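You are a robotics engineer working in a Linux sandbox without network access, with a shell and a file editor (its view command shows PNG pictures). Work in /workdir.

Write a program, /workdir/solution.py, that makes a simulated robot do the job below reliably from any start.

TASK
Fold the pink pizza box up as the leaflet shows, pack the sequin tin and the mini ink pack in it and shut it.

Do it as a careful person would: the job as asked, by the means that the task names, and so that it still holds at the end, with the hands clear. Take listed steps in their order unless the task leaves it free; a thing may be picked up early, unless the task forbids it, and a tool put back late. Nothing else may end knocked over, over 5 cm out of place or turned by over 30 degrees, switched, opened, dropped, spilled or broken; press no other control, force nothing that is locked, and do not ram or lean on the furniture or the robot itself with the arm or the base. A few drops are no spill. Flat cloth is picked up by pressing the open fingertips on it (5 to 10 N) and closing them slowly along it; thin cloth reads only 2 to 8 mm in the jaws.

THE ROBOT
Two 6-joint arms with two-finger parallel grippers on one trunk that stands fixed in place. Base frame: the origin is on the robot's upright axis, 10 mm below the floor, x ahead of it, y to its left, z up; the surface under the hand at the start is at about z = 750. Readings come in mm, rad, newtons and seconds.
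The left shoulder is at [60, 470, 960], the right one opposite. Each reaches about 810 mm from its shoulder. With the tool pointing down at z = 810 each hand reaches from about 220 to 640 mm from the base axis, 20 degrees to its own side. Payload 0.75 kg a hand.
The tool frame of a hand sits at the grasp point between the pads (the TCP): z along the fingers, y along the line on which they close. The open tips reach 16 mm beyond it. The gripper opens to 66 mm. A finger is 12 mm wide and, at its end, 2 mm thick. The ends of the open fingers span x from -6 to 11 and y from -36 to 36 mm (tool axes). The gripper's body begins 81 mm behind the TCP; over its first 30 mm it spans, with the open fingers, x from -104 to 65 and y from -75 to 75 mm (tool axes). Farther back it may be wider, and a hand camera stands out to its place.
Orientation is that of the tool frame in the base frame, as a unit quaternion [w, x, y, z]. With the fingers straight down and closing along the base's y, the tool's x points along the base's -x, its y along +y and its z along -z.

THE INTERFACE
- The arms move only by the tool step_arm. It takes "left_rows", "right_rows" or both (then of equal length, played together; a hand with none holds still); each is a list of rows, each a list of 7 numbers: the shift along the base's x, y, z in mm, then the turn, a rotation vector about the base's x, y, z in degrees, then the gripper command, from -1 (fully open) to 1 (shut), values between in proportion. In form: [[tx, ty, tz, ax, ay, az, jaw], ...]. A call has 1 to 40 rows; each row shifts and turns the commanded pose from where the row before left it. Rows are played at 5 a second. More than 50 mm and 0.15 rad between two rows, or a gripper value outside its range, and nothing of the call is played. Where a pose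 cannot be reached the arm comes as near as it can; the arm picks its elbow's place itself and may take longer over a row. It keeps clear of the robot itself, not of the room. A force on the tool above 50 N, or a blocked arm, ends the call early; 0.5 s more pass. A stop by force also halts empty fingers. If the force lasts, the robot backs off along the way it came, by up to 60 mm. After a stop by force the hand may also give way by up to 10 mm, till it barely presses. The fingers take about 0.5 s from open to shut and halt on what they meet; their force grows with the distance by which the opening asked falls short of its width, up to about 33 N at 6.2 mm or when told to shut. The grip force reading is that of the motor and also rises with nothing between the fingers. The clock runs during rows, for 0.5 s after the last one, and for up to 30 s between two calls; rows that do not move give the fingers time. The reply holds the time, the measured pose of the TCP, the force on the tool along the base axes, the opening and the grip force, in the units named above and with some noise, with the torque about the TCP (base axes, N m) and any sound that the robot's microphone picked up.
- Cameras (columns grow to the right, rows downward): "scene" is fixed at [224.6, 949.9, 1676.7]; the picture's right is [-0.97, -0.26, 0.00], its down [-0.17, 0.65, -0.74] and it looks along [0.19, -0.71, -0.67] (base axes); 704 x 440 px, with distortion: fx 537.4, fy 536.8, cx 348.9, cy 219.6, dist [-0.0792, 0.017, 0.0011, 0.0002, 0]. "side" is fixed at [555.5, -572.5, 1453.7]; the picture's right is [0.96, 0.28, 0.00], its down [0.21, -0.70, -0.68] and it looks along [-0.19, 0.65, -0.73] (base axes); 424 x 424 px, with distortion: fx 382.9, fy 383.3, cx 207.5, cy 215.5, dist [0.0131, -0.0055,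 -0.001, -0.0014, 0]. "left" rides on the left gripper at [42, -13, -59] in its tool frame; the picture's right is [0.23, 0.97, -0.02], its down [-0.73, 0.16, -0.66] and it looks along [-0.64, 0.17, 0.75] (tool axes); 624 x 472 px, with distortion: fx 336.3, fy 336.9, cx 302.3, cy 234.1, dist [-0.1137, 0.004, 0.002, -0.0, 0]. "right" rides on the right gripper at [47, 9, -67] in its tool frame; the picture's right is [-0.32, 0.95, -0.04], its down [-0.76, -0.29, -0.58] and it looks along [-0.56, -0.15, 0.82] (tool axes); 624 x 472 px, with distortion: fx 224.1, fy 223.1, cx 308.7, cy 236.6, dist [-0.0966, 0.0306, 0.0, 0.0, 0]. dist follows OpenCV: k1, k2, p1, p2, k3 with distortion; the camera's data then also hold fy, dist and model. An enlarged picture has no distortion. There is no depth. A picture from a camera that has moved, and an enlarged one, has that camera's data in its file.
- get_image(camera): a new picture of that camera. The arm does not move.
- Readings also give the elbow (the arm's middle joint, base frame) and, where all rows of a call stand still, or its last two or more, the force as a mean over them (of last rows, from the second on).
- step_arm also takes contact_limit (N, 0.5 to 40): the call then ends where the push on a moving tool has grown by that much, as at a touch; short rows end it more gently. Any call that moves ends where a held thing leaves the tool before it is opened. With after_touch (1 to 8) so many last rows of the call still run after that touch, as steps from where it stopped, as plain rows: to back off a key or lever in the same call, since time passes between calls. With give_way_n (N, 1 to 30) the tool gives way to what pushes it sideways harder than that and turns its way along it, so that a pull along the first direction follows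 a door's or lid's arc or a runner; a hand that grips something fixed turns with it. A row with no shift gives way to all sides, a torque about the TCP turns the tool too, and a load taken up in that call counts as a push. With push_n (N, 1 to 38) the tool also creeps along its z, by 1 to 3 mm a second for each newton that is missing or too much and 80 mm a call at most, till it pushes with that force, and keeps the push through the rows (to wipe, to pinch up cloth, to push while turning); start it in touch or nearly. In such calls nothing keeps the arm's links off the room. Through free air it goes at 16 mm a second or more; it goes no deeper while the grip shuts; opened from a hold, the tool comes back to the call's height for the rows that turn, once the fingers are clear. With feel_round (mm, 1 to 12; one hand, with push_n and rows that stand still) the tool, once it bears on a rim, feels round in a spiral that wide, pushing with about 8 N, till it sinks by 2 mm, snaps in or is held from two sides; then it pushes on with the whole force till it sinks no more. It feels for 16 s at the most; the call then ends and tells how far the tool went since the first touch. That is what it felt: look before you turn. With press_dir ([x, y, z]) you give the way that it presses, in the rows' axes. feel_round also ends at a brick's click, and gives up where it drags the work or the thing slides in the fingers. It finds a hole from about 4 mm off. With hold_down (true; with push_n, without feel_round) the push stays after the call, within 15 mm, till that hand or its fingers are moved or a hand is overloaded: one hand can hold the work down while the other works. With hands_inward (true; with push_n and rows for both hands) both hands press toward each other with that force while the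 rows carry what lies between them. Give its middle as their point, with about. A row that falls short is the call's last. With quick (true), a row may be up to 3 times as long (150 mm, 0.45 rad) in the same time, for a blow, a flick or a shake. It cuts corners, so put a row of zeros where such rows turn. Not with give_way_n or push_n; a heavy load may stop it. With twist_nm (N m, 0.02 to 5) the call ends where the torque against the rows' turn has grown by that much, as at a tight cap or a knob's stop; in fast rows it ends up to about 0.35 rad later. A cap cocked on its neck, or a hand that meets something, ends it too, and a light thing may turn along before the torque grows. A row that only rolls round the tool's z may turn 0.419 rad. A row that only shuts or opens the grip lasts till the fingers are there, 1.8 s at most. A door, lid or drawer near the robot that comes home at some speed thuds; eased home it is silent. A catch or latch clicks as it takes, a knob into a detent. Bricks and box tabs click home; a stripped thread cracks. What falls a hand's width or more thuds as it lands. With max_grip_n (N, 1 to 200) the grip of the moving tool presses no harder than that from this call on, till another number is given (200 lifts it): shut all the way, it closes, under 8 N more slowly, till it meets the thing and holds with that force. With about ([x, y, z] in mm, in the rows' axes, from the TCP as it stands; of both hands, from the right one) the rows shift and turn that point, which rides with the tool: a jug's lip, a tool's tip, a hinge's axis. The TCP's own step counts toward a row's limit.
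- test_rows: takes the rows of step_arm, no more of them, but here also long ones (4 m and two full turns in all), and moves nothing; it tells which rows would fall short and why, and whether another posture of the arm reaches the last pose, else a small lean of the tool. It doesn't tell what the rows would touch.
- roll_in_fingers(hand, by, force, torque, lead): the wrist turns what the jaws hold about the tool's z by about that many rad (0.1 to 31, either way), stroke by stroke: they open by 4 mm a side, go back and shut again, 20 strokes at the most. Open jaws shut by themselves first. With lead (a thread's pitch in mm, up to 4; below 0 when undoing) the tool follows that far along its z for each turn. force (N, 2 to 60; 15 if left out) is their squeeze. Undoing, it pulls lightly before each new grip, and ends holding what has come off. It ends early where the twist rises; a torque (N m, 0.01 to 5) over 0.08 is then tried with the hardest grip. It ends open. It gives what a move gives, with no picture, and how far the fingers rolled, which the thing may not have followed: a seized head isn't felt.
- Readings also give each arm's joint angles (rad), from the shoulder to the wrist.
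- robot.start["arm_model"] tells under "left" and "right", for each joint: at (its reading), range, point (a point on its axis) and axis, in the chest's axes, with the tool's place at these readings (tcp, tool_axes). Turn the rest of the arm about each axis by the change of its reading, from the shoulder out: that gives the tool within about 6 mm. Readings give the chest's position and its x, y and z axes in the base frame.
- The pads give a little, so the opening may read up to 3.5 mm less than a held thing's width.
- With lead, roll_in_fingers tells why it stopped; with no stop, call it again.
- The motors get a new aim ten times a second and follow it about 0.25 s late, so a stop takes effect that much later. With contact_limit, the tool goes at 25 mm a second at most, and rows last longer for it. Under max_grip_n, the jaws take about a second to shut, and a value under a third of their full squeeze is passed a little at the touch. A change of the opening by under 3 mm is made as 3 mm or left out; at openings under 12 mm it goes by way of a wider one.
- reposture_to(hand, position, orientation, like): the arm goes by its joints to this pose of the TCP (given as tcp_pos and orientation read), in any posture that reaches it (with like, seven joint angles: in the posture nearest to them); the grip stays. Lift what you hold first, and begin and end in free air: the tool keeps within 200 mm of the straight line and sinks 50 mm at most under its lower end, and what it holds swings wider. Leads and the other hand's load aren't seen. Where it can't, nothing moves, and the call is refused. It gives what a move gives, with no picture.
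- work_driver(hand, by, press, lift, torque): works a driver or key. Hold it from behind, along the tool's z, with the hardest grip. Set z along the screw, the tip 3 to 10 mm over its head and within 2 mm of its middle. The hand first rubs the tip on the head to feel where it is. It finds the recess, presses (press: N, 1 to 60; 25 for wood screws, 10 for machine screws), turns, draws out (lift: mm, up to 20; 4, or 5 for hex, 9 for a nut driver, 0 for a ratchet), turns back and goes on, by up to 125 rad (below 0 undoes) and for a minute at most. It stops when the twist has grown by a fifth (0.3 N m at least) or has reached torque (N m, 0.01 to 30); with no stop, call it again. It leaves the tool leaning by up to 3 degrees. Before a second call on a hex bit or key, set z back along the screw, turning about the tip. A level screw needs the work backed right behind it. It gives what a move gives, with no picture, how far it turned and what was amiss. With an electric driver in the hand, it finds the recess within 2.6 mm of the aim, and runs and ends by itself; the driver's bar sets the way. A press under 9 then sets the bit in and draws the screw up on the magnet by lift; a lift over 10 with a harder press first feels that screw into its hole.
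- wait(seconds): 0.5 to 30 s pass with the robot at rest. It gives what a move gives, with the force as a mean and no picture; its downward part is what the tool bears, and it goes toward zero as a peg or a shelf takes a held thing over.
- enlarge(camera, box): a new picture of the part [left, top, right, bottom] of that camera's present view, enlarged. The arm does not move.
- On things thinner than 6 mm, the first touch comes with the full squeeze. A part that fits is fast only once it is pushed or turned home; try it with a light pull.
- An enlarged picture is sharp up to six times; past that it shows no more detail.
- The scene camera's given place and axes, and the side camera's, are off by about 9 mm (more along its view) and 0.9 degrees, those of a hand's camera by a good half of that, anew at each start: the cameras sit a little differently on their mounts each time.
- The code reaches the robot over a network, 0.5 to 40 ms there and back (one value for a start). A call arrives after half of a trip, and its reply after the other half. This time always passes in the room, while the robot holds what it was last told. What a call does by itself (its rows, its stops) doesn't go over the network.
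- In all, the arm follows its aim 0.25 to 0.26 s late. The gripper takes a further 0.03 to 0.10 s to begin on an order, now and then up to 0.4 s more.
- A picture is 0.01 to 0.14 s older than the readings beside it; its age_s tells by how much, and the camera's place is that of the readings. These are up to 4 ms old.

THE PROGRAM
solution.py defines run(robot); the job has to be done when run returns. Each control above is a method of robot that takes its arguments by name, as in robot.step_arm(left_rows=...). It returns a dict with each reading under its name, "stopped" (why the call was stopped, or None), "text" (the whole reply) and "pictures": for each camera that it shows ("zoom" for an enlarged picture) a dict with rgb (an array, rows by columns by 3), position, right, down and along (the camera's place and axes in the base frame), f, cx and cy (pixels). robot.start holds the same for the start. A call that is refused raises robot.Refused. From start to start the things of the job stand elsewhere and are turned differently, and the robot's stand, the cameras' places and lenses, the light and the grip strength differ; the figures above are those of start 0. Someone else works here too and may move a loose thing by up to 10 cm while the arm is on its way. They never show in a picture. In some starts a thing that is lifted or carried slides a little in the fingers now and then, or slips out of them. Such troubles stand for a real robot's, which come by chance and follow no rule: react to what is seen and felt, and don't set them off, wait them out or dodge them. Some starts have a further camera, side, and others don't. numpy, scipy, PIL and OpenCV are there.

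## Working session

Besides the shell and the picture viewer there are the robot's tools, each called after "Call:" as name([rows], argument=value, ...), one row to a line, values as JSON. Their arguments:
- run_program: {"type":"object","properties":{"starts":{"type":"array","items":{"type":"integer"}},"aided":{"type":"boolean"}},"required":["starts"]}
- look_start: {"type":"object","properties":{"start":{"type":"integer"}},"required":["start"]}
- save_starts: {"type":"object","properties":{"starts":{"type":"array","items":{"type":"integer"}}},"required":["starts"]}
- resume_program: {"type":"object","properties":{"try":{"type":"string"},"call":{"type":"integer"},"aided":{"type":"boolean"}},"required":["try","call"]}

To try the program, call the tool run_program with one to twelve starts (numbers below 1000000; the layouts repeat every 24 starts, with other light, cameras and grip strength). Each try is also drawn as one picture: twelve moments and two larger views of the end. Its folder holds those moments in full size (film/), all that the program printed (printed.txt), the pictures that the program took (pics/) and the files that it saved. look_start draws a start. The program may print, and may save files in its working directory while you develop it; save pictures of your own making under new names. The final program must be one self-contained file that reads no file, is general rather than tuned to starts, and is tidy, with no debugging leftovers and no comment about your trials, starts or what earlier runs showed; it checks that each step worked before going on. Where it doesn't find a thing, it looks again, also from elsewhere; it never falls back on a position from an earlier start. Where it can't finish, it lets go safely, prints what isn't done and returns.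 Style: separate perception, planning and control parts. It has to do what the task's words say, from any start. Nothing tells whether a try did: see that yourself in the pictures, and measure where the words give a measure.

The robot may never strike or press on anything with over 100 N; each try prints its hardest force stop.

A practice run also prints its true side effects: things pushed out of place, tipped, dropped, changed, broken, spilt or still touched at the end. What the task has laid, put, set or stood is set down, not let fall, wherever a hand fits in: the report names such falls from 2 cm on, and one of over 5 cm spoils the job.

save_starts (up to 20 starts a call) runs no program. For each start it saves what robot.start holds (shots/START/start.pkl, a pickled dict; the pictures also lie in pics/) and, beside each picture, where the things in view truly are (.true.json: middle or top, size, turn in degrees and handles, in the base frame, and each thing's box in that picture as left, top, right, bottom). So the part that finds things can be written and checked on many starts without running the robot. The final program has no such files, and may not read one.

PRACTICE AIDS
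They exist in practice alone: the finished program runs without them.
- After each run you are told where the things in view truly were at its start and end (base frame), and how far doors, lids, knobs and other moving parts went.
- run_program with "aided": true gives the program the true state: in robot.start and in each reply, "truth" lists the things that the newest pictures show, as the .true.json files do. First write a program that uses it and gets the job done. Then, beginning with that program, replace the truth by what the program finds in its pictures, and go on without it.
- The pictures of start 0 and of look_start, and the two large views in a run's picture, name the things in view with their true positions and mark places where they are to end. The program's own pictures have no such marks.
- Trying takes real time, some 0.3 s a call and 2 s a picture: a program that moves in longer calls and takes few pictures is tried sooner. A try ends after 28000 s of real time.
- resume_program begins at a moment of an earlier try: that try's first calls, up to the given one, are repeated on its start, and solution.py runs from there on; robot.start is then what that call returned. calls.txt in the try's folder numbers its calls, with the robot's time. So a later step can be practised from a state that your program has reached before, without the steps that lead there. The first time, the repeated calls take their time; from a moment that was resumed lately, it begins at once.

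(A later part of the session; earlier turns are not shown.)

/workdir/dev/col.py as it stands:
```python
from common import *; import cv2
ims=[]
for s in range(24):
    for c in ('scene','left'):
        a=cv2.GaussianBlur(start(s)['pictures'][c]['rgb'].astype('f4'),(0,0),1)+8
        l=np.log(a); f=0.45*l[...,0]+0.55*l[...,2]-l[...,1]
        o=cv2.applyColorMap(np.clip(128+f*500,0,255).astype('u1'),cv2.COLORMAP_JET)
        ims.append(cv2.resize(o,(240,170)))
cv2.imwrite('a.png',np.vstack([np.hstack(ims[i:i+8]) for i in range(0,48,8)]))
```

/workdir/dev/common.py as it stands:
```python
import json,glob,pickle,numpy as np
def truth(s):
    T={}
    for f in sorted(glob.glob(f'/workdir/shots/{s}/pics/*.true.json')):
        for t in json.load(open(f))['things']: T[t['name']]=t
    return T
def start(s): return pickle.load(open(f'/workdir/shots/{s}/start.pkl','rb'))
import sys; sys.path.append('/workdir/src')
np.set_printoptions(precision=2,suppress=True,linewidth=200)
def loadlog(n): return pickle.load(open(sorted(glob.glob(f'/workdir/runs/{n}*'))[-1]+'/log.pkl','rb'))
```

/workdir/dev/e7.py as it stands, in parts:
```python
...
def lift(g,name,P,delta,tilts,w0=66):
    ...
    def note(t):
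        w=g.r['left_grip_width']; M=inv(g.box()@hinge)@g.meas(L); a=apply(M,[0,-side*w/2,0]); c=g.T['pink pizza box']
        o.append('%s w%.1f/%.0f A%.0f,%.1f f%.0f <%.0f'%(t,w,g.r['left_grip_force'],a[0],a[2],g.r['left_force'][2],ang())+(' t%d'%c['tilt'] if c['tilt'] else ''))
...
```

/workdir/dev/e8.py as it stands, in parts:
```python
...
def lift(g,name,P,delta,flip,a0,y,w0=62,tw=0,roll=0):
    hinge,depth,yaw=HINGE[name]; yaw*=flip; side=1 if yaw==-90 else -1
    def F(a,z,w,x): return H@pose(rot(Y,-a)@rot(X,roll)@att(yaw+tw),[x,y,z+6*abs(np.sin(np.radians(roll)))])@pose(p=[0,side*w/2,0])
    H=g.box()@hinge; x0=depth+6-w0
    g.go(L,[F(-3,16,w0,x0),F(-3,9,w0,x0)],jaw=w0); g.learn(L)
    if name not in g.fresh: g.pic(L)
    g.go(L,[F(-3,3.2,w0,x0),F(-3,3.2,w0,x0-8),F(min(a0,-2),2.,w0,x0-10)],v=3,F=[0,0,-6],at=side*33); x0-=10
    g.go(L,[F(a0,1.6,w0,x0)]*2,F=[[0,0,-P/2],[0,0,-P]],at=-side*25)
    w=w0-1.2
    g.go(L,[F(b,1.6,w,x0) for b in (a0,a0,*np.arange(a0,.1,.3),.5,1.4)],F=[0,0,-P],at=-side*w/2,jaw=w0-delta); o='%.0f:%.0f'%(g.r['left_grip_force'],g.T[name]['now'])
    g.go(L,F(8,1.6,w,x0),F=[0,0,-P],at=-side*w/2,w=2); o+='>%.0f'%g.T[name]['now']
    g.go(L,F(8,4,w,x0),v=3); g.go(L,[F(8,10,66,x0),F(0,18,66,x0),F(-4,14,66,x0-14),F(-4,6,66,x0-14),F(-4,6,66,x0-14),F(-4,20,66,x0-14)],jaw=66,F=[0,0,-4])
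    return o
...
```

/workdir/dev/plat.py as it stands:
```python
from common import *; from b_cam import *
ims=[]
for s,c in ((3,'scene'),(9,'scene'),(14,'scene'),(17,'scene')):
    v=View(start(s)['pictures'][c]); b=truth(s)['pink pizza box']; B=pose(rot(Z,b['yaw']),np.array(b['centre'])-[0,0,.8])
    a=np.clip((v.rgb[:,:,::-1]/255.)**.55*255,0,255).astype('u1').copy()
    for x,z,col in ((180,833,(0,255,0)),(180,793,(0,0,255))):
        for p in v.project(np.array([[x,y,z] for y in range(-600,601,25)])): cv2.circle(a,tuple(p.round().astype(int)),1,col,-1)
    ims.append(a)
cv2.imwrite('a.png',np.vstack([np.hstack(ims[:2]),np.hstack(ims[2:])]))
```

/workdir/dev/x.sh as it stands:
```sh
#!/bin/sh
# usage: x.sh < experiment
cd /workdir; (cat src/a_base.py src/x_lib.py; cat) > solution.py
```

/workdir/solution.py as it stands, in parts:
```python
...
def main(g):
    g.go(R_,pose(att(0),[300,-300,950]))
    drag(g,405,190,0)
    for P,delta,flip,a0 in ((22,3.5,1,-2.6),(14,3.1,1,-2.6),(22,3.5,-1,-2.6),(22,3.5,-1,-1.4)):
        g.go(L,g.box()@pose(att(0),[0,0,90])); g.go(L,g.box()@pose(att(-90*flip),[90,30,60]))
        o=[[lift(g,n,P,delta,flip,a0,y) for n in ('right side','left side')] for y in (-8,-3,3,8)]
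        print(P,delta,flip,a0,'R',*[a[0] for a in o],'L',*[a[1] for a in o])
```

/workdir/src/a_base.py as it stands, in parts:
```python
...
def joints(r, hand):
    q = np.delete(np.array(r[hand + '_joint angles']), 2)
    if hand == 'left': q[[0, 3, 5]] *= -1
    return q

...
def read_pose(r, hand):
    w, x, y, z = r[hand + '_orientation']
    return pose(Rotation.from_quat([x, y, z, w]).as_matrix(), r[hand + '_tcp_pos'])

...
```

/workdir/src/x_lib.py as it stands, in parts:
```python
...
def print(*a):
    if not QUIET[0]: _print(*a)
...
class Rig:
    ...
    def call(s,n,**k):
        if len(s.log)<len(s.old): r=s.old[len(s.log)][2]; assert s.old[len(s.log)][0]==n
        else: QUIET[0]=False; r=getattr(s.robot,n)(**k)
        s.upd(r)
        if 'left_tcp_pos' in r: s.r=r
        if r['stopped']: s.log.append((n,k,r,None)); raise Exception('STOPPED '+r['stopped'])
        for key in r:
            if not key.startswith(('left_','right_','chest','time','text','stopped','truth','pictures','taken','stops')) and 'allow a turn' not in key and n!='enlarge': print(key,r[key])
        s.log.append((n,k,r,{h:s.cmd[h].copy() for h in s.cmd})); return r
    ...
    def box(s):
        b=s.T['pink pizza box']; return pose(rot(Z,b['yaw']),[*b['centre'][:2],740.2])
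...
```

View /workdir/dev/a.png

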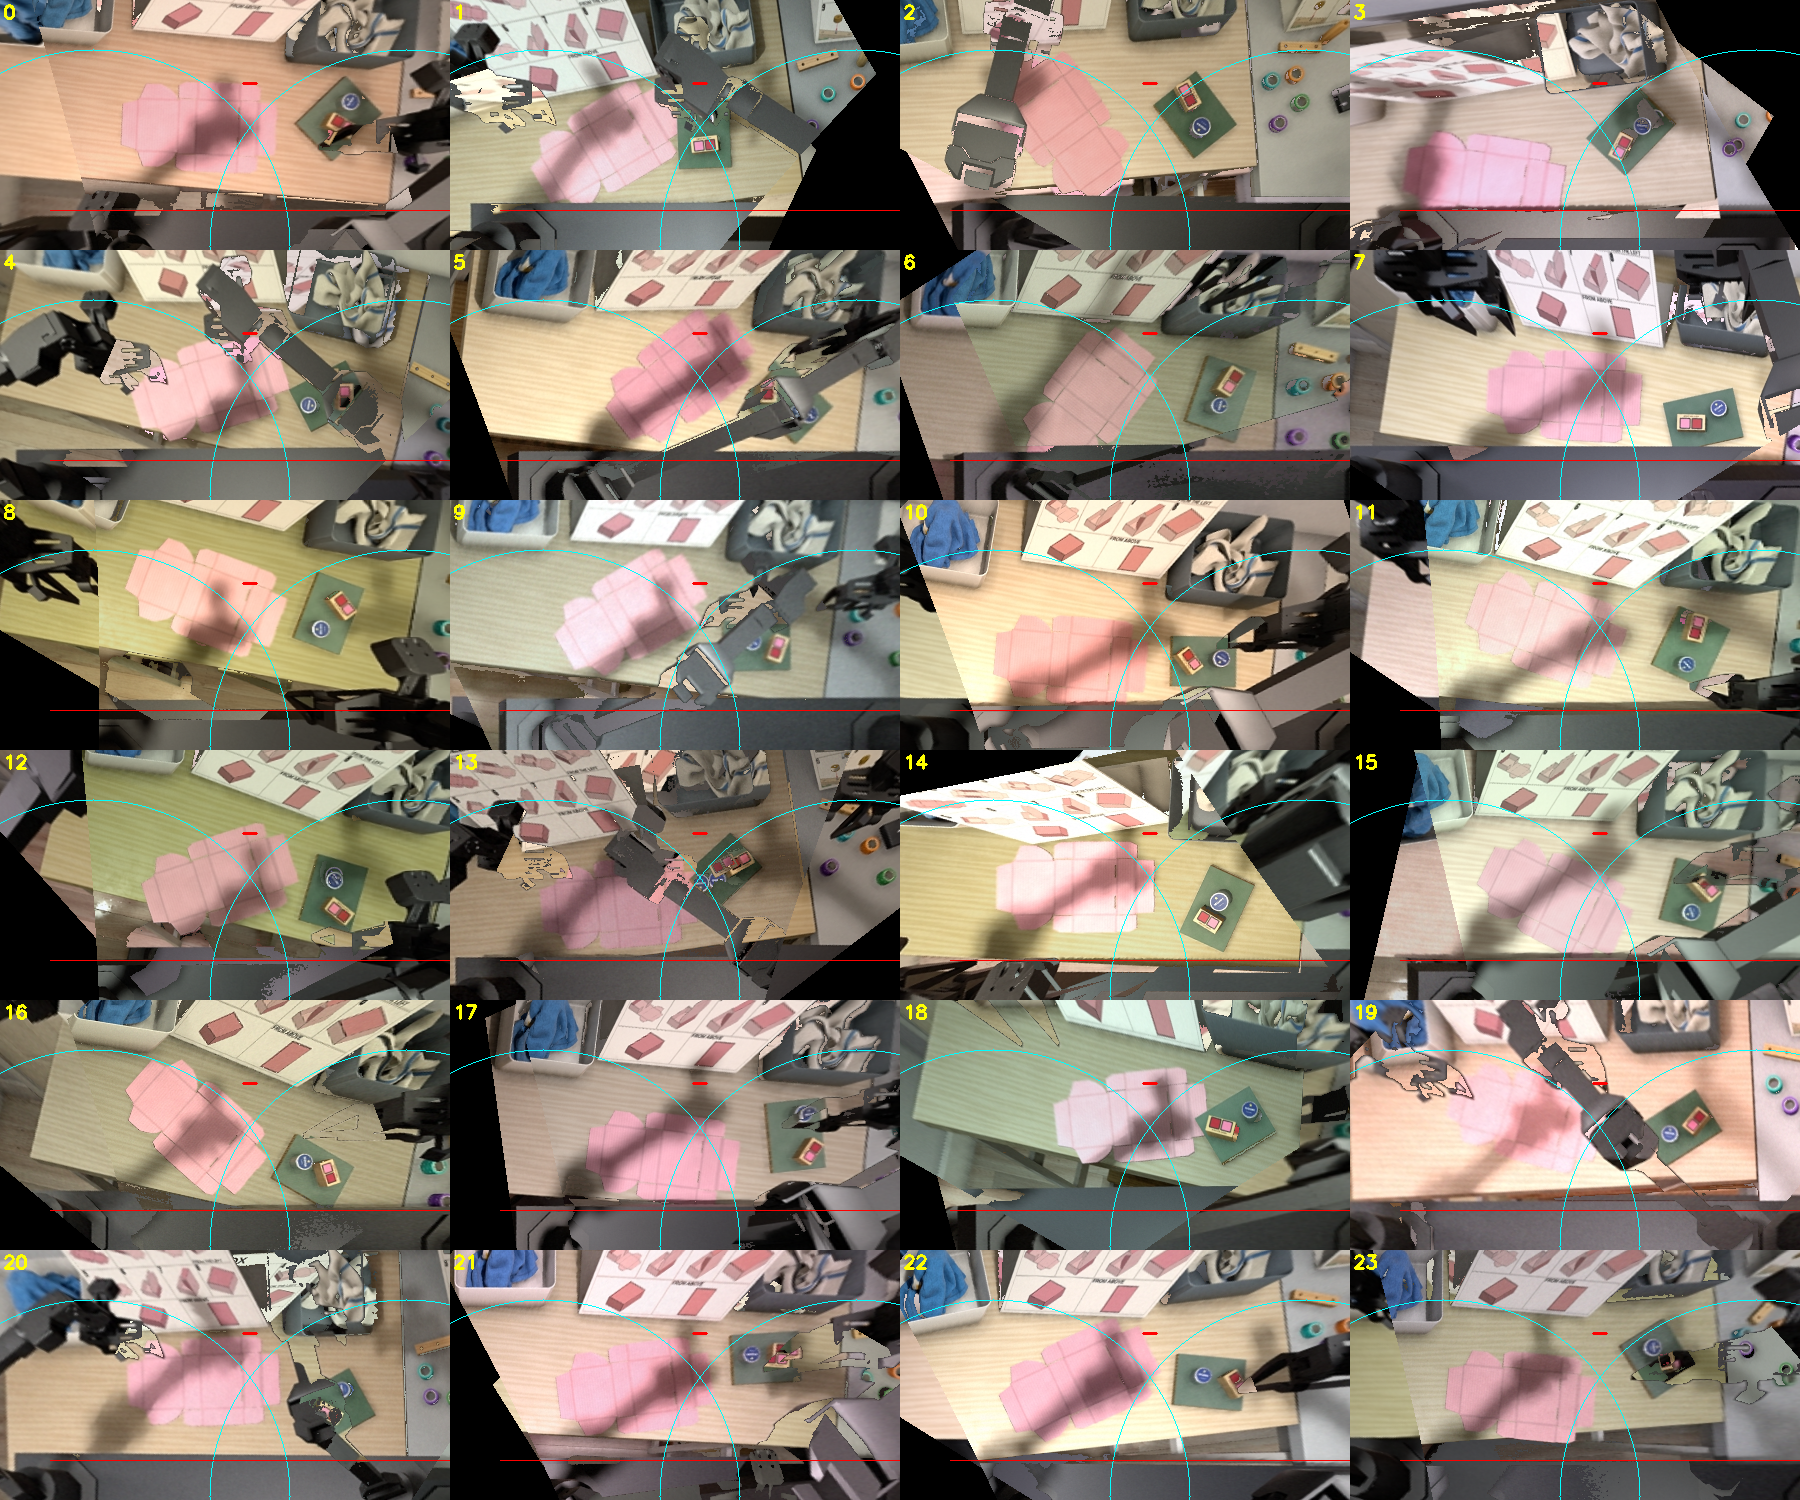

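View /workdir/runs/003_start16/pics/001_zoom.png

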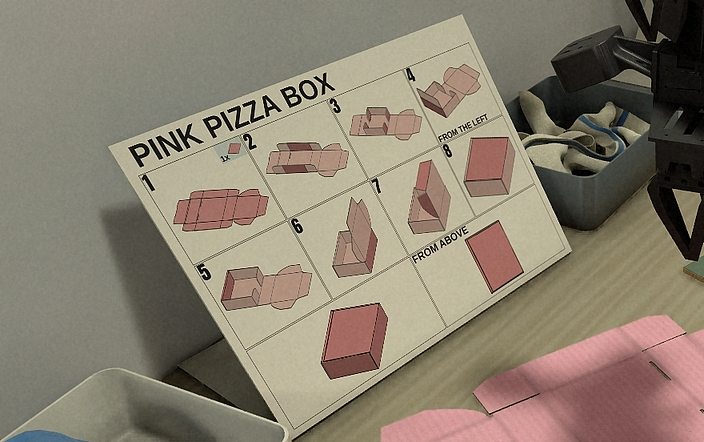

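```bash
mkdir -p /workdir/old && cd /workdir && cp -r src old/src1 && mv dev/e?.py dev/j?.py dev/c?.py dev/c1.pkl dev/m?.png dev/rect.* dev/plat.py dev/col.py dev/x.sh old/ && rm src/*.py
cat > src/a_geometry.py <<'EOF'
"""Folds the pizza box as its leaflet shows, packs the tin and the ink pack, and shuts it.

Lengths are in mm and angles in degrees, but for joint angles and rotation vectors (rad).
"""
import cv2
import numpy as np
from scipy.optimize import least_squares
from scipy.spatial.transform import Rotation

# ======================================================================================
# Geometry
# ======================================================================================

X, Y, Z = np.eye(3)
LEFT, RIGHT = 'left', 'right'


def sin(degrees):
    return np.sin(np.radians(degrees))


def cos(degrees):
    return np.cos(np.radians(degrees))


def wrap(degrees, period=360):
    return (degrees + period / 2) % period - period / 2


def bearing(v):
    return np.degrees(np.arctan2(v[1], v[0]))


def unit(v):
    v = np.asarray(v, float)
    return v / np.maximum(np.linalg.norm(v, axis=-1, keepdims=True), 1e-9)


def exp(vector):
    return cv2.Rodrigues(np.asarray(vector, float))[0]


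def log(R):
    return Rotation.from_matrix(R).as_rotvec()


def pose(R, p=(0, 0, 0)):
    T = np.eye(4)
    T[:3, :3], T[:3, 3] = R, p
    return T


def shift(x=0, y=0, z=0):
    return pose(np.eye(3), (x, y, z))


def turn(axis, degrees):
    return pose(exp(np.asarray(axis) * np.radians(degrees)))


def inv(T):
    return pose(T[:3, :3].T, -T[:3, :3].T @ T[:3, 3])


def apply(T, points):
    return np.asarray(points, float) @ T[:3, :3].T + T[:3, 3]


def small_motion(six):
    return pose(exp(six[:3]), six[3:])


def difference(A, B):
    """The shift and the rotation vector, in base axes, that lead from pose A to pose B."""
    return B[:3, 3] - A[:3, 3], log(B[:3, :3] @ A[:3, :3].T)


def attitude(yaw, lean=0, toward=0):
    """Fingers down, the camera looking along `yaw`, the wrist leaning to the bearing `toward`."""
    return turn([-sin(toward), cos(toward), 0], lean) @ turn(Z, yaw) @ turn(Y, 180)


# ---- The arms. Poses of a hand are those of the point midway between its fingertips. ----

SHOULDER = {LEFT: np.array([60., 470, 960]), RIGHT: np.array([60., -470, 960])}
UPPER_ARM = np.array([59.55, 0, 300])
FOREARM, HAND_LENGTH = 300, 216
TCP_TO_TIP = shift(z=16)
JOINT_LOW = np.radians([-170, -100, -10, -172, -100, -172])
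JOINT_HIGH = np.radians([170, 69, 176, 172, 124, 172])


def about_y(a):
    c, s = np.cos(a), np.sin(a)
    return np.array([[c, 0, s], [0, 1, 0], [-s, 0, c]])


def about_z(a):
    c, s = np.cos(a), np.sin(a)
    return np.array([[c, -s, 0], [s, c, 0], [0, 0, 1]])


def arm_chain(hand, q):
    """The hand's pose, and a point on each joint's axis with that axis."""
    waist = about_z(q[0])
    upper = waist @ about_y(q[1])
    fore = upper @ about_y(q[2])
    rolled = fore @ about_z(q[3])
    tool = rolled @ about_y(q[4]) @ about_z(q[5])
    shoulder = SHOULDER[hand]
    elbow = shoulder + upper @ UPPER_ARM
    wrist = elbow + FOREARM * fore[:, 2]
    points = np.array([shoulder, shoulder, elbow, wrist, wrist, wrist])
    axes = np.array([Z, waist[:, 1], waist[:, 1], fore[:, 2], rolled[:, 1], tool[:, 2]])
    return pose(tool, wrist + HAND_LENGTH * tool[:, 2]), points, axes


def forward(hand, q):
    return arm_chain(hand, q)[0]


def inverse(hand, T):
    """The joint angles for a pose of the hand, or None if it is too far away."""
    wrist = T[:3, 3] - HAND_LENGTH * T[:3, 2] - SHOULDER[hand]
    upper, crank = np.linalg.norm(UPPER_ARM), np.arctan2(UPPER_ARM[0], UPPER_ARM[2])
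    c = (wrist @ wrist - upper ** 2 - FOREARM ** 2) / (2 * upper * FOREARM)
    if abs(c) > 1:
        return None
    bend, waist = np.arccos(c), np.arctan2(wrist[1], wrist[0])
    lift = (np.arctan2(np.hypot(*wrist[:2]), wrist[2]) - crank
            - np.arctan2(FOREARM * np.sin(bend), upper + FOREARM * c))
    M = (about_z(waist) @ about_y(lift + bend + crank)).T @ T[:3, :3]
    return np.array([waist, lift, bend + crank, np.arctan2(M[1, 2], M[0, 2]),
                     np.arccos(np.clip(M[2, 2], -1, 1)), np.arctan2(M[2, 1], -M[2, 0])])


def gravity_torques(hand, q):
    T, points, axes = arm_chain(hand, q)
    shoulder, elbow, wrist = points[[0, 2, 3]]
    masses = [(1, (shoulder + elbow) / 2, 0.8), (2, (elbow + wrist) / 2, 0.75),
              (5, wrist + 90 * T[:3, 2] - 12 * T[:3, 0], 0.75)]
    torques = np.zeros(6)
    for last, centre, mass in masses:
        moments = (np.cross(centre - points, -9.81e-3 * mass * Z) * axes).sum(1)
        torques[:last + 1] += moments[:last + 1]
    return torques


# ---- The box. Its frame lies in the middle of the base's card: x across, y toward the lid. ----

CARD = 1.6
WALL = 52.0
HALF_WIDTH, HALF_LENGTH = 81.0, 64.6
SIDES = {'left': -1, 'right': 1}


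class Panel:
    """A convex piece of the flat blank. `creases` numbers the edges that are not cut."""

    def __init__(self, parent, pivot, outward, corners, creases):
        self.parent = parent
        self.hinge = shift(*pivot) @ turn(Z, outward)
        self.unhinge = inv(self.hinge)
        self.corners = np.array([(x, y, 0.) for x, y in corners])
        self.edges = np.roll(self.corners, -1, 0) - self.corners
        self.normals = unit(np.cross(self.edges, Z))
        self.normals *= np.sign(self.normals[0] @ (self.corners[0] - self.corners.mean(0)))
        self.cut = [i for i in range(len(corners)) if i not in creases]


def make_panels():
    def strip(parent, y0, half0, y1, half1, creases):
        return Panel(parent, (0, y0), 90 * np.sign(y0),
                     [(-half0, y0), (half0, y0), (half1, y1), (-half1, y1)], creases)

    panels = {'base': strip(None, -64.6, 81, 64.6, 81, (0, 1, 2, 3)),
              'front wall': strip('base', -64.6, 81.8, -116.6, 81.8, (0, 2)),
              'wall top': strip('front wall', -116.6, 79.2, -121.4, 79.2, (0, 2)),
              'inner wall': strip('wall top', -121.4, 79.2, -171.3, 76.2, (0,)),
              'back wall': strip('base', 64.6, 81.8, 116.7, 81.8, (0, 2)),
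              'lid': strip('back wall', 116.7, 77.2, 238.6, 77.2, (0, 1, 2, 3)),
              'lid flap': strip('lid', 238.6, 73.7, 282.7, 61.7, (0,))}
    for side, s in SIDES.items():
        def piece(parent, pivot, outward, corners, creases):
            return Panel(parent, (s * pivot[0], pivot[1]), outward,
                         [(s * x, y) for x, y in corners], creases)
        wall = side + ' side'
        panels[wall] = piece('base', (81, 0), 90 - 90 * s,
                             [(81, -62.3), (81, 62.3), (133, 62.3), (133, -62.3)], (0, 1, 3))
        panels[side + ' front ear'] = piece(wall, (81, -62.3), -90, [
            (83.5, -62.3), (132, -62.3), (132, -101), (122, -121.6), (83.5, -121.6)], (0,))
        panels[side + ' back ear'] = piece(wall, (81, 62.3), 90, [
            (83.5, 62.3), (132, 62.3), (132, 99.5), (122, 118.6), (83.5, 118.6)], (0,))
        panels[side + ' lid wing'] = piece('lid', (77.2, 116.7), 90 - 90 * s, [
            (77.2, 233.8), (77.2, 121.6), (86, 123.2), (95.5, 129.5), (105, 140), (114, 154),
            (123.2, 171.3), (123.2, 216.3)], (0,))
    return panels


PANELS = make_panels()
HINGES = [name for name in PANELS if name != 'base']


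class Box:
    """Where the box is and how far each crease is folded."""

    def __init__(self, values):
        self.values = {'roll': 0., 'pitch': 0., **dict.fromkeys(HINGES, 0.), **values}
        v = self.values
        self.frame = (shift(v['x'], v['y'], v['z']) @ turn(Z, v['yaw'])
                      @ turn(X, v['pitch']) @ turn(Y, v['roll']))
        self.placed = {'base': self.frame}
        for name in HINGES:
            self.placed[name] = self.hinge(name) @ turn(Y, -v[name]) @ PANELS[name].unhinge

    def __getitem__(self, name):
        return self.values[name]

    def but(self, changes):
        return Box({**self.values, **dict(changes)})

    def hinge(self, name):
        """The frame of a crease: x along the unfolded flap, z to the side that it folds to."""
        return self.placed[PANELS[name].parent] @ PANELS[name].hinge

    def corners(self, name):
        return apply(self.placed[name], PANELS[name].corners)
EOF
cat > src/c_control.py <<'EOF'
from a_geometry import *
# ======================================================================================
# Control
# ======================================================================================

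OPEN, SHUT = 66, 0
JOINT_STIFFNESS = np.array([150, 210, 220, 50, 60, 20.])


class Trouble(Exception):
    """A step could not be done as planned."""


class Way:
    """A waypoint: the hand's pose, its opening, and a downward push at `at` along the tool's y."""

    def __init__(self, T, jaw=None, push=0, at=0, speed=25, spin=6):
        self.T, self.jaw, self.push, self.at, self.speed, self.spin = T, jaw, push, at, speed, spin


class Arm:
    """Turns true poses into rows that make up for the arm's zero errors, sag and friction."""

    def __init__(self, hand):
        self.hand = hand
        self.zero_error = np.zeros(6)
        self.jaw = OPEN
        self.trim = np.zeros(6)
        self.command = self.aim = self.heading = self.torque = None

    def restart(self, command, joints):
        self.command, self.aim = command, joints
        self.heading, self.torque = np.zeros(6), np.zeros(6)

    @property
    def target(self):
        return forward(self.hand, self.aim + self.zero_error)

    def solve(self, T):
        """The joint readings at which the hand truly has this pose, or None."""
        q = inverse(self.hand, T)
        if q is None:
            return None
        q = q - self.zero_error
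        return q if np.all((q > JOINT_LOW) & (q < JOINT_HIGH)) else None

    def rows_to_joints(self, q, push=0, at=0):
        T, points, axes = arm_chain(self.hand, q)
        torque = np.cross(axes, apply(T, at * Y) - points) @ (-push * Z) / 1000
        change = q - self.aim + (torque - self.torque) / JOINT_STIFFNESS
        self.heading = np.clip(self.heading + change / np.radians(0.06), -1, 1)
        self.aim, self.torque = q, torque
        g = gravity_torques(self.hand, q)
        friction = np.radians([0.18, 0.41 + 0.115 * abs(g[1] - torque[1]), 0.5, 0.17, 0.28, 0.19])
        sag = np.radians([0, 0.17 + 0.18 * g[1], 0.42, 0.8 * g[3], 0.4 * g[4] - 0.06, 0])
        lead = self.trim - sag + friction * self.heading + torque / JOINT_STIFFNESS
        command = forward(self.hand, q + lead) @ inv(TCP_TO_TIP)
        step, rotation = difference(self.command, command)
        self.command = command
        n = int(max(np.linalg.norm(step) / 49, np.linalg.norm(rotation) / 0.148)) + 1
        return [[*map(float, np.r_[step, np.degrees(rotation)] / n), float(1 - 2 * self.jaw / OPEN)]] * n

    def rows_along(self, ways):
        """Rows for straight moves through the waypoints."""
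        here, plan = self.target, []
        for way in ways:
            step, rotation = difference(here, way.T)
            n = int(max(np.linalg.norm(step) / way.speed, np.degrees(np.linalg.norm(rotation)) / way.spin)) + 1
            for t in np.arange(1, n + 1) / n:
                q = self.solve(pose(exp(rotation * t) @ here[:3, :3], here[:3, 3] + step * t))
                if q is None or np.abs(q - (plan[-1][0] if plan else self.aim)).max() > 1:
                    raise Trouble(f'the {self.hand} arm cannot reach {np.round(way.T[:3, 3])}')
                plan.append((q, way))
            here = way.T
        rows = []
        for q, way in plan:
            self.jaw = self.jaw if way.jaw is None else way.jaw
            rows += self.rows_to_joints(q, way.push, way.at)
        return rows

    def rows_swinging(self, T):
        """Rows for a straight move in free air in which the wrist's joints turn evenly."""
        start, end, here = self.aim, self.solve(T), self.target
        if end is None:
            raise Trouble(f'the {self.hand} arm cannot reach {np.round(T[:3, 3])}')
        step = T[:3, 3] - here[:3, 3]
        n = int(max(np.linalg.norm(step) / 28, np.abs(end - start).max() / 0.12)) + 1
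        rows = []
        for t in np.arange(1, n + 1) / n:
            even = start + (end - start) * t
            q = self.solve(pose(forward(self.hand, even + self.zero_error)[:3, :3], here[:3, 3] + step * t))
            rows += self.rows_to_joints(even if q is None or np.abs(q - even).max() > 0.6 else q)
        return rows


def read_joints(reply, hand):
    q = np.delete(np.array(reply[hand + '_joint angles']), 2)
    return q * [-1, 1, 1, -1, 1, -1] if hand == LEFT else q


def read_tcp(reply, hand):
    w, x, y, z = reply[hand + '_orientation']
    return pose(Rotation.from_quat([x, y, z, w]).as_matrix(), reply[hand + '_tcp_pos'])


class Rig:
    """The robot's two arms."""

    def __init__(self, robot):
        self.robot, self.reply = robot, robot.start
        self.arms = {hand: Arm(hand) for hand in SHOULDER}
        self.heard = []

    def joints(self, hand):
        return read_joints(self.reply, hand)

    def where(self, hand):
        return forward(hand, self.joints(hand) + self.arms[hand].zero_error)

    def target(self, hand):
        return self.arms[hand].target

    def width(self, hand):
        return self.reply[hand + '_grip_width']

    def squeeze(self, hand):
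        return self.reply[hand + '_grip_force']

    def anchor(self, hand):
        """In free air: gives the arm an absolute command, from which rows can be reckoned."""
        T = shift(z=15) @ read_tcp(self.reply, hand)
        x, y, z, w = Rotation.from_matrix(T[:3, :3]).as_quat().tolist()
        self.reply = self.robot.reposture_to(hand=hand, position=T[:3, 3].tolist(), orientation=[w, x, y, z])
        self.arms[hand].restart(T, self.joints(hand))

    def play(self, rows):
        """Plays rows of one or both hands; the one that is done first holds still."""
        count = max(map(len, rows.values()))
        rows = {hand: r + [[0.] * 6 + r[-1][6:]] * (count - len(r)) for hand, r in rows.items()}
        for i in range(0, count, 40):
            self.reply = self.robot.step_arm(**{hand + '_rows': r[i:i + 40] for hand, r in rows.items()})
            fault = self.reply['stopped'] or next((key for key in self.reply if 'out of reach' in key), None)
            if fault:
                for hand in rows:
                    self.arms[hand].restart(read_tcp(self.reply, hand), self.joints(hand))
                raise Trouble(fault)

    def move(self, hand, *ways):
        self.play({hand: self.arms[hand].rows_along(ways)})

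    def swing(self, hand, T, jaw=None):
        if jaw is not None:
            self.arms[hand].jaw = jaw
        self.play({hand: self.arms[hand].rows_swinging(T)})

    def grip(self, hand, jaw):
        self.arms[hand].jaw = jaw
        self.play({hand: [[0.] * 6 + [1 - 2 * jaw / OPEN]] * 2})

    def trim(self, hand):
        """In free air: learns by how much the joints miss their aim."""
        arm = self.arms[hand]
        arm.trim = np.clip(arm.trim + 0.8 * (arm.aim - self.joints(hand)), -0.01, 0.01)
EOF
python3 - <<'EOF'
import sys; sys.path.append('/workdir/dev')
from common import *
s=start(0); print(s['arm_model']['left']); print(s['pictures']['left'].keys()); 
print([ (k,v) for k,v in truth(0).items() if 'wall' in k or 'lid' in k][:8])
EOF
```

```text
{'at': [0.88925, 0.20944, 0.0, 1.28474, -0.00052, 1.66155, 0.88837], 'range': [[-3.05433, 3.05433], [-1.81514, 1.22173], [0.0, 0.0], [0.03491, 3.10669], [-3.05433, 3.05433], [-1.8326, 2.19911], [-3.05433, 3.05433]], 'point': [[60.0, 470.0, -48.1], [60.0, 470.0, 0.0], [60.0, 470.0, 0.0], [136.0, 376.3, 281.1], [261.6, 221.4, 296.4], [324.4, 144.0, 304.0], [323.5, 145.2, 199.3]], 'axis': [[0.0, 0.0, -1.0], [0.7766, 0.6299, 0.0], [0.0, 0.0, 0.0], [0.7766, 0.6299, 0.0], [-0.6281, 0.7744, -0.0765], [0.7766, 0.63, 0.0006], [0.0085, -0.0114, 0.9999]], 'slides': [False, False, False, False, False, False, False], 'tcp': [322.8, 146.3, 104.3], 'tool_axes': [[-1.0, 0.0001, 0.0077], [0.0002, 0.9999, 0.0114], [-0.0077, 0.0114, -0.9999]]}
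dict_keys(['position', 'right', 'down', 'along', 'f', 'cx', 'cy', 'fy', 'dist', 'model', 'age_s', 'rgb'])
[('pink pizza box inner wall', {'name': 'pink pizza box inner wall', 'centre': [412.0, -38.0, 750.0], 'handles': [[412.0, -56.0, 750.0]], 'moves': 'turns', 'axis': [-1.0, 0.03, 0.0], 'pivot': [413.0, -13.0, 750.0], 'now': 0.0, 'shut_open': [90.0, 0.0], 'box': [178, 228, 247, 261]}), ('pink pizza box back wall', {'name': 'pink pizza box back wall', 'centre': [420.0, 199.0, 750.0], 'moves': 'turns', 'axis': [1.0, -0.03, 0.0], 'pivot': [420.0, 173.0, 750.0], 'now': -0.0, 'shut_open': [90.0, 0.0], 'box': [207, 167, 270, 191]}), ('pink pizza box wall top', {'name': 'pink pizza box wall top', 'centre': [413.0, -10.0, 750.0], 'moves': 'turns', 'axis': [-1.0, 0.03, 0.0], 'pivot': [414.0, -8.0, 750.0], 'now': -0.0, 'shut_open': [90.0, 0.0], 'box': [184, 226, 248, 244]}), ('pink pizza box left lid wing', {'name': 'pink pizza box left lid wing', 'centre': [326.0, 293.0, 750.0], 'handles': [[309.0, 306.0, 750.0]], 'moves': 'turns', 'axis': [0.03, 1.0, 0.0], 'pivot': [346.0, 289.0, 750.0], 'now': 0.0, 'shut_open': [90.0, 0.0], 'box': [206, 143, 226, 167]}), ('pink pizza box front wall', {'name': 'pink pizza box front wall', 'centre': [414.0, 18.0, 750.0], 'moves': 'turns', 'axis': [-1.0, 0.03, 0.0], 'pivot': [415.0, 44.0, 750.0], 'now': -0.0, 'shut_open': [90.0, 0.0], 'box': [183, 211, 254, 243]}), ('pink pizza box lid', {'name': 'pink pizza box lid', 'centre': [423.0, 286.0, 750.0], 'moves': 'turns', 'axis': [1.0, -0.03, 0.0], 'pivot': [421.0, 225.0, 750.0], 'now': 0.0, 'shut_open': [90.0, 0.0], 'box': [214, 142, 278, 179]})]
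```

```bash
cd /workdir && cat > dev/hooks.py <<'EOF'

# ---------------- dev hooks (never part of the final program)
import pickle, glob, time, sys, traceback
np.set_printoptions(precision=1, suppress=True, linewidth=220)
RESUME = None
def f0(a): return ' '.join('%.0f' % x for x in np.ravel(a))
def f1(a): return ' '.join('%.1f' % x for x in np.ravel(a))
def ab(n): return ''.join(w[0] for w in n.split()).upper()
class Tap:
    def __init__(s, robot):
        s._r = robot; s.start = robot.start; s.Refused = robot.Refused; s.log = [('start', {}, robot.start)]; s.n0 = 0; s.T = {}; s.fresh = []; s.upd(robot.start); s.notes = []
    def upd(s, r):
        if 'truth' in r: s.fresh = []
        for t in r.get('truth', []): n = t['name'].replace('pink pizza box ', ''); s.T[n] = t; s.fresh.append(n)
    @property
    def n(s): return s.n0 + len(s.log) - 1
    def __getattr__(s, n):
        def f(**k):
            r = getattr(s._r, n)(**k); s.log.append((n, k, r)); s.upd(r)
            for key in r:
                if not key.startswith(('left_', 'right_', 'chest', 'time', 'text', 'stopped', 'truth', 'pictures', 'taken', 'stops')) and 'allow a turn' not in key and n != 'enlarge': print(s.n, key, r[key])
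            return r
        return f
TAP = None
def true_box(z):
    b = TAP.T['pink pizza box']
    return Box({'x': b['centre'][0], 'y': b['centre'][1], 'z': z, 'yaw': b['yaw'], **{n: TAP.T[n]['now'] for n in HINGES if n in TAP.T}})
def truth_line():
    if 'pink pizza box' not in TAP.T: return ''
    b = TAP.T['pink pizza box']
    return 'box ' + f0([*b['centre'], b['yaw'], b['tilt']]) + ' ' + ' '.join(f"{ab(n)}{'=' if n in TAP.fresh else '?'}{TAP.T[n]['now']:.0f}" for n in HINGES if n in TAP.T and abs(TAP.T[n]['now']) > 1.5)
def show(rig, h, tag='', B=np.eye(4)):
    M, C = rig.where(h), rig.target(h)
    print(TAP.n, tag, h[0], 'e', f1(B[:3, :3].T @ (M[:3, 3] - C[:3, 3])), 'F', f0(rig.reply[h + '_force']), 'w%.1f/%.0f' % (rig.width(h), rig.squeeze(h)), truth_line())
class _P(pickle.Pickler):
    def persistent_id(s, o):
        if o is TAP: return 'TAP'
        if isinstance(o, type) and globals().get(o.__name__) is o and o.__module__ == __name__: return o.__name__
class _U(pickle.Unpickler):
    def persistent_load(s, p): return globals()[p]
def save(state, tag=''):
    with open(f'state{TAP.n}.pkl', 'wb') as f: _P(f).dump((state, TAP.T))
    print('[%d %s]' % (TAP.n, tag))
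def load():
    state, T = _U(open(glob.glob(f'/workdir/runs/{RESUME[0]}*/state{RESUME[1]}.pkl')[0], 'rb')).load()
    TAP.n0 = RESUME[1]; TAP.T = {**T, **TAP.T}
    return state
def run(robot):
    global TAP
    TAP = Tap(robot)
    try: main(TAP)
    finally: pickle.dump(TAP.log, open('log.pkl', 'wb')); _P(open('notes.pkl', 'wb')).dump(TAP.notes)
EOF
cat > dev/x.sh <<'EOF'
#!/bin/sh
# usage: x.sh < experiment   (builds a dev solution.py)
cd /workdir; (cat src/?_*.py | grep -v '^from [a-z]_[a-z]* import'; cat dev/hooks.py; cat) > solution.py
EOF
chmod +x dev/x.sh
cat > dev/t1.py <<'EOF'
from common import *; from c_control import *
SURVEY = {LEFT: [((400,150,330),(-150,35,30-180)), ((380,130,260),(180,10,180)),((360,250,200),(-90,10,90)), ((290,150,200),(0,10,0)), ((380,40,200),(90,10,-90)),
 ((400,160,110),(90,20,180)),((380,160,110),(0,15,90)),((380,200,110),(-90,20,0)), ((400,200,90),(-90,20,180))]}
for h in SURVEY:
    for p,a in SURVEY[h]:
        T=shift(*p)@shift(z=740)@attitude(*a); q=inverse(h,T); ax=T[:3,:3]@[-.64,.17,.75]; c=apply(T,[42,-13,-75])
        print(np.degrees(q).round(), (c-ax*(c[2]-740)/ax[2]).round())
EOF
cd dev; python3 t1.py
```

```text
[-59.  18.  69.  35.  92.  93.] [388.  75. 740.]
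[-50.  17.  77.   8.  80. 129.] [208.  75. 740.]
[-31.   2. 108.  -9.  65.  62.] [419. -19. 740.]
[-50.  14.  93.  -8.  80. -48.] [427. 193. 740.]
[ -56.   51.   29.    6.  108. -144.] [321. 309. 740.]
[ -49.   20.  104.   22.   45. -153.] [410. 273. 740.]
[-38.  20. 103. -16.  49. -29.] [493. 160. 740.]
[-34.  32.  84. -11.  81.  59.] [370.  87. 740.]
[-45.  18. 112.  23.  38.  27.] [463.  88. 740.]
```

```bash
cd /workdir && cat > dev/e1.py <<'EOF'
SURVEY = {LEFT: [(-150, 35, -150, 330), (180, 0, 0, 220), (-90, 0, 0, 180), (-90, 20, 180, 110), (-90, 25, -90, 130), (-90, 20, 0, 110),
                 (0, 0, 0, 170), (90, 0, 0, 130), (90, 25, 90, 170)],
          RIGHT: [(150, 35, 150, 330), (170, 15, -120, 220), (90, 20, 180, 130), (90, 35, -90, 110), (90, 15, 0, 130), (60, 0, 0, 220), (-10, 15, -120, 180)]}
PARK = {LEFT: shift(330, 480, 1020) @ attitude(-45), RIGHT: shift(330, -330, 1020) @ attitude(45)}
def main(robot):
    rig = Rig(robot)
    for h in SHOULDER: rig.anchor(h); rig.swing(h, PARK[h])
    mid = apply(true_box(740).frame, [0, 50, 0])
    for c in ('scene', 'side'): robot.get_image(camera=c)
    for h in SHOULDER:
        pic = robot.start['pictures'][h]; K = inv(read_tcp(robot.start, h) @ TCP_TO_TIP); eye = apply(K, pic['position']); ax = K[:3, :3] @ pic['along']
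        for i, (yaw, lean, toward, z) in enumerate(SURVEY[h]):
            A = attitude(yaw, lean, toward); e = apply(A, eye); a = apply(A, ax)
            p = mid - e + a * (z + e[2]) / a[2]; p[0] = np.clip(p[0], 290, 450)
            d = (p - SHOULDER[h]) * [1, 1, 0]; p += unit(d) * max(0, 330 - np.linalg.norm(d))
            while (q := rig.arms[h].solve(shift(*p) @ A)) is None or q[2] < .7: p -= unit(d) * 10
            rig.swing(h, shift(*p) @ A); robot.wait(seconds=0.5); robot.get_image(camera=h)
            if i == 0:
                for jaw in (66, 30, 0, 66):
                    rig.grip(h, jaw); robot.wait(seconds=0.5)
                    robot.enlarge(camera=h, box=[190, 80, 480, 300] if h == LEFT else [200, 120, 400, 270])
        rig.swing(h, PARK[h])
EOF
dev/x.sh < dev/e1.py
```

```text
(no output)
```

Call:
run_program(starts=[0,7,12], aided=true)

```text
start 0: the program ran to its end; ended at 95 s after 80 calls; force stops 0; side effects: none; picture: runs/030_start0/film.png
truly, at the start (base frame, mm): pink pizza box middle [417.0, 109.0, 750.0], turned -2.0 degrees; sequin tin middle [489.0, -254.0, 766.0], turned -36.0 degrees; pink pizza box inside top [417.0, 110.0, 751.0], turned -2.0 degrees; mini ink pack middle [420.0, -230.0, 766.0], turned -120.0 degrees; pink pizza box left side middle [310.0, 112.0, 750.0], turned to -0.0 degrees (shut 90.0, open 0.0); pink pizza box left back ear middle [314.0, 202.0, 750.0], turned to 0.0 degrees (shut 90.0, open 0.0); small project board middle [444.0, -245.0, 753.0], turned 44.0 degrees; pink pizza box inner wall middle [412.0, -38.0, 750.0], turned to 0.0 degrees (shut 90.0, open 0.0); pink pizza box back wall middle [420.0, 199.0, 750.0], turned to -0.0 degrees (shut 90.0, open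 0.0); pink pizza box left front ear middle [308.0, 21.0, 750.0], turned to -0.0 degrees (shut 90.0, open 0.0); pink pizza box wall top middle [413.0, -10.0, 750.0], turned to -0.0 degrees (shut 90.0, open 0.0); pink pizza box left lid wing middle [326.0, 293.0, 750.0], turned to 0.0 degrees (shut 90.0, open 0.0); pink pizza box front wall middle [414.0, 18.0, 750.0], turned to -0.0 degrees (shut 90.0, open 0.0); pink pizza box lid middle [423.0, 286.0, 750.0], turned to 0.0 degrees (shut 90.0, open 0.0); pink pizza box right side middle [524.0, 105.0, 750.0], turned to -0.0 degrees (shut 90.0, open 0.0); pink pizza box right back ear middle [527.0, 195.0, 750.0], turned to 0.0 degrees (shut 90.0, open 0.0)
truly, at the end (base frame, mm): pink pizza box middle [417.0, 109.0, 750.0], turned -2.0 degrees; sequin tin middle [489.0, -254.0, 766.0], turned -36.0 degrees; pink pizza box inside top [417.0, 110.0, 751.0], turned -2.0 degrees; mini ink pack middle [420.0, -230.0, 766.0], turned -120.0 degrees; purple dotty washi roll middle [315.0, -468.0, 756.0], turned -100.0 degrees; small project board middle [444.0, -245.0, 753.0], turned 44.0 degrees; pink pizza box lid flap middle [426.0, 369.0, 750.0], turned to 0.0 degrees (shut 90.0, open 0.0); teal dotty washi roll middle [418.0, -487.0, 756.0], turned -139.0 degrees; pink pizza box left lid wing middle [326.0, 293.0, 750.0], turned to 0.0 degrees (shut 90.0, open 0.0); pink pizza box lid middle [423.0, 286.0, 750.0], turned to 0.0 degrees (shut 90.0, open 0.0); orange dotty washi roll middle [395.0, -563.0, 756.0], turned 127.0 degrees; green dotty washi roll middle [315.0, -580.0, 756.0], turned -151.0 degrees; keeper bar middle [521.0, -523.0, 754.0], turned -89.0 degrees; pink pizza box right lid wing middle [520.0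, 286.0, 750.0], turned to 0.0 degrees (shut 90.0, open 0.0); pink pizza box left back ear middle [314.0, 202.0, 750.0], turned to 0.0 degrees (shut 90.0, open 0.0); pink pizza box back wall middle [420.0, 199.0, 750.0], turned to -0.0 degrees (shut 90.0, open 0.0)
truly, parts that move: pink pizza box left side turns from 90 (shut) to 0 (open) degrees: -0 at the start, -0 to -0 on the way, -0 at the end; pink pizza box left back ear turns from 90 (shut) to 0 (open) degrees: 0 at the start, 0 to 0 on the way, 0 at the end; pink pizza box inner wall turns from 90 (shut) to 0 (open) degrees: 0 at the start, 0 to 0 on the way, 0 at the end; pink pizza box back wall turns from 90 (shut) to 0 (open) degrees: -0 at the start, -0 to -0 on the way, -0 at the end; pink pizza box left front ear turns from 90 (shut) to 0 (open) degrees: -0 at the start, -0 to -0 on the way, -0 at the end; pink pizza box wall top turns from 90 (shut) to 0 (open) degrees: -0 at the start, -0 to -0 on the way, -0 at the end; pink pizza box left lid wing turns from 90 (shut) to 0 (open) degrees: 0 at the start, 0 to 0 on the way, 0 at the end; pink pizza box front wall turns from 90 (shut) to 0 (open) degrees: -0 at the start, -0 to -0 on the way, -0 at the end

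start 7: the program ran to its end; ended at 98 s after 80 calls; force stops 0; side effects: none; picture: runs/030_start7/film.png
truly, at the start (base frame, mm): pink pizza box middle [365.0, 43.0, 741.0], turned -3.0 degrees; sequin tin middle [318.0, -362.0, 756.0], turned -56.0 degrees; pink pizza box inside top [365.0, 45.0, 742.0], turned -3.0 degrees; mini ink pack middle [277.0, -282.0, 756.0], turned 89.0 degrees; small project board middle [292.0, -316.0, 744.0], turned 12.0 degrees; pink pizza box left side middle [258.0, 50.0, 741.0], turned to -0.0 degrees (shut 90.0, open 0.0); pink pizza box left front ear middle [253.0, -42.0, 741.0], turned to -0.0 degrees (shut 90.0, open 0.0); pink pizza box front wall middle [359.0, -47.0, 741.0], turned to -0.0 degrees (shut 90.0, open 0.0); pink pizza box left back ear middle [263.0, 139.0, 741.0], turned to 0.0 degrees (shut 90.0, open 0.0); pink pizza box wall top middle [358.0, -76.0, 741.0], turned to -0.0 degrees (shut 90.0, open 0.0); pink pizza box back wall middle [370.0, 134.0, 741.0], turned to -0.0 degrees (shut 90.0, open 0.0); pink pizza box inner wall middle [356.0, -103.0, 741.0], turned to 0.0 degrees (shut 90.0, open 0.0); pink pizza box right side middle [471.0, 37.0, 741.0], turned to -0.0 degrees (shut 90.0, open 0.0); pink pizza box right front ear middle [466.0, -54.0, 741.0], turned to -0.0 degrees (shut 90.0, open 0.0); pink pizza box left lid wing middle [278.0, 230.0, 741.0], turned to 0.0 degrees (shut 90.0, open 0.0); teal dotty washi roll middle [311.0, -610.0, 747.0], turned -123.0 degrees
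truly, at the end (base frame, mm): pink pizza box middle [365.0, 43.0, 741.0], turned -3.0 degrees; sequin tin middle [318.0, -362.0, 756.0], turned -56.0 degrees; pink pizza box inside top [365.0, 45.0, 742.0], turned -3.0 degrees; mini ink pack middle [277.0, -282.0, 756.0], turned 89.0 degrees; small project board middle [292.0, -316.0, 744.0], turned 12.0 degrees; pink pizza box lid flap middle [380.0, 303.0, 741.0], turned to 0.0 degrees (shut 90.0, open 0.0); pink pizza box inner wall middle [356.0, -103.0, 741.0], turned to 0.0 degrees (shut 90.0, open 0.0); pink pizza box wall top middle [358.0, -76.0, 741.0], turned to -0.0 degrees (shut 90.0, open 0.0); pink pizza box left lid wing middle [278.0, 230.0, 741.0], turned to 0.0 degrees (shut 90.0, open 0.0); pink pizza box lid middle [375.0, 221.0, 741.0], turned to 0.0 degrees (shut 90.0, open 0.0); grey tub middle [605.0, -394.0, 780.0], turned -99.0 degrees; tea towel middle [607.0, -412.0, 767.0], its own corners [[589.0, -368.0, 745.0], [698.0, -390.0, 751.0], [709.0, -454.0, 824.0], [507.0, -512.0, 752.0]], 23% lying open; pink pizza box front wall middle [359.0, -47.0, 741.0], turned to -0.0 degrees (shut 90.0, open 0.0); purple dotty washi roll middle [225.0, -587.0, 747.0], turned -58.0 degrees; teal dotty washi roll middle [311.0, -610.0, 747.0], turned -123.0 degrees; pink pizza box left front ear middle [253.0, -42.0, 741.0], turned to -0.0 degrees (shut 90.0, open 0.0)
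truly, parts that move: pink pizza box left side turns from 90 (shut) to 0 (open) degrees: -0 at the start, -0 to -0 on the way, -0 at the end; pink pizza box left front ear turns from 90 (shut) to 0 (open) degrees: -0 at the start, -0 to -0 on the way, -0 at the end; pink pizza box front wall turns from 90 (shut) to 0 (open) degrees: -0 at the start, -0 to -0 on the way, -0 at the end; pink pizza box left back ear turns from 90 (shut) to 0 (open) degrees: 0 at the start, 0 to 0 on the way, 0 at the end; pink pizza box wall top turns from 90 (shut) to 0 (open) degrees: -0 at the start, -0 to -0 on the way, -0 at the end; pink pizza box back wall turns from 90 (shut) to 0 (open) degrees: -0 at the start, -0 to -0 on the way, -0 at the end; pink pizza box inner wall turns from 90 (shut) to 0 (open) degrees: 0 at the start, 0 to 0 on the way, 0 at the end; pink pizza box right side turns from 90 (shut) to 0 (open) degrees: -0 at the start, -0 to -0 on the way, -0 at the end

start 12: the program ran to its end; ended at 98 s after 80 calls; force stops 0; side effects: none; picture: runs/030_start12/film.png
truly, at the start (base frame, mm): pink pizza box middle [423.0, 35.0, 745.0], turned 17.0 degrees; sequin tin middle [403.0, -241.0, 760.0], turned -143.0 degrees; pink pizza box inside top [423.0, 36.0, 746.0], turned 17.0 degrees; mini ink pack middle [312.0, -253.0, 761.0], turned 52.0 degrees; small project board middle [362.0, -254.0, 748.0], turned 74.0 degrees; pink pizza box left front ear middle [348.0, -84.0, 745.0], turned to -0.0 degrees (shut 90.0, open 0.0); pink pizza box inner wall middle [466.0, -105.0, 745.0], turned to 0.0 degrees (shut 90.0, open 0.0); pink pizza box wall top middle [458.0, -79.0, 745.0], turned to 0.0 degrees (shut 90.0, open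 0.0); pink pizza box front wall middle [450.0, -52.0, 745.0], turned to -0.0 degrees (shut 90.0, open 0.0); pink pizza box left side middle [321.0, 4.0, 745.0], turned to -0.0 degrees (shut 90.0, open 0.0); pink pizza box left back ear middle [294.0, 90.0, 745.0], turned to 0.0 degrees (shut 90.0, open 0.0); pink pizza box back wall middle [396.0, 122.0, 745.0], turned to -0.0 degrees (shut 90.0, open 0.0); pink pizza box left lid wing middle [277.0, 180.0, 745.0], turned to 0.0 degrees (shut 90.0, open 0.0); pink pizza box right front ear middle [552.0, -21.0, 745.0], turned to -0.0 degrees (shut 90.0, open 0.0); pink pizza box lid middle [371.0, 205.0, 745.0], turned to -0.0 degrees (shut 90.0, open 0.0); pink pizza box right side middle [525.0, 67.0, 745.0], turned to -0.0 degrees (shut 90.0, open 0.0)
truly, at the end (base frame, mm): pink pizza box middle [423.0, 35.0, 745.0], turned 17.0 degrees; sequin tin middle [403.0, -241.0, 760.0], turned -143.0 degrees; pink pizza box inside top [423.0, 36.0, 746.0], turned 17.0 degrees; mini ink pack middle [312.0, -253.0, 761.0], turned 52.0 degrees; small project board middle [362.0, -254.0, 748.0], turned 74.0 degrees; pink pizza box lid flap middle [346.0, 284.0, 745.0], turned to 0.0 degrees (shut 90.0, open 0.0); pink pizza box left front ear middle [348.0, -84.0, 745.0], turned to -0.0 degrees (shut 90.0, open 0.0); pink pizza box inner wall middle [466.0, -105.0, 745.0], turned to 0.0 degrees (shut 90.0, open 0.0); pink pizza box right lid wing middle [462.0, 237.0, 745.0], turned to 0.0 degrees (shut 90.0, open 0.0); pink pizza box lid middle [371.0, 205.0, 745.0], turned to -0.0 degrees (shut 90.0, open 0.0); pink pizza box wall top middle [458.0, -79.0, 745.0], turned to 0.0 degrees (shut 90.0, open 0.0); purple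 dotty washi roll middle [247.0, -622.0, 751.0], turned -58.0 degrees; pink pizza box front wall middle [450.0, -52.0, 745.0], turned to -0.0 degrees (shut 90.0, open 0.0); teal dotty washi roll middle [352.0, -642.0, 751.0], turned -92.0 degrees; pink pizza box left lid wing middle [277.0, 180.0, 745.0], turned to 0.0 degrees (shut 90.0, open 0.0); pink pizza box left side middle [321.0, 4.0, 745.0], turned to -0.0 degrees (shut 90.0, open 0.0)
truly, parts that move: pink pizza box left front ear turns from 90 (shut) to 0 (open) degrees: -0 at the start, -0 to -0 on the way, -0 at the end; pink pizza box inner wall turns from 90 (shut) to 0 (open) degrees: 0 at the start, 0 to 0 on the way, 0 at the end; pink pizza box wall top turns from 90 (shut) to 0 (open) degrees: 0 at the start, 0 to 0 on the way, 0 at the end; pink pizza box front wall turns from 90 (shut) to 0 (open) degrees: -0 at the start, -0 to -0 on the way, -0 at the end; pink pizza box left side turns from 90 (shut) to 0 (open) degrees: -0 at the start, -0 to -0 on the way, -0 at the end; pink pizza box left back ear turns from 90 (shut) to 0 (open) degrees: 0 at the start, 0 to 0 on the way, 0 at the end; pink pizza box back wall turns from 90 (shut) to 0 (open) degrees: -0 at the start, -0 to -0 on the way, -0 at the end; pink pizza box left lid wing turns from 90 (shut) to 0 (open) degrees: 0 at the start, 0 to 0 on the way, 0 at the end
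```

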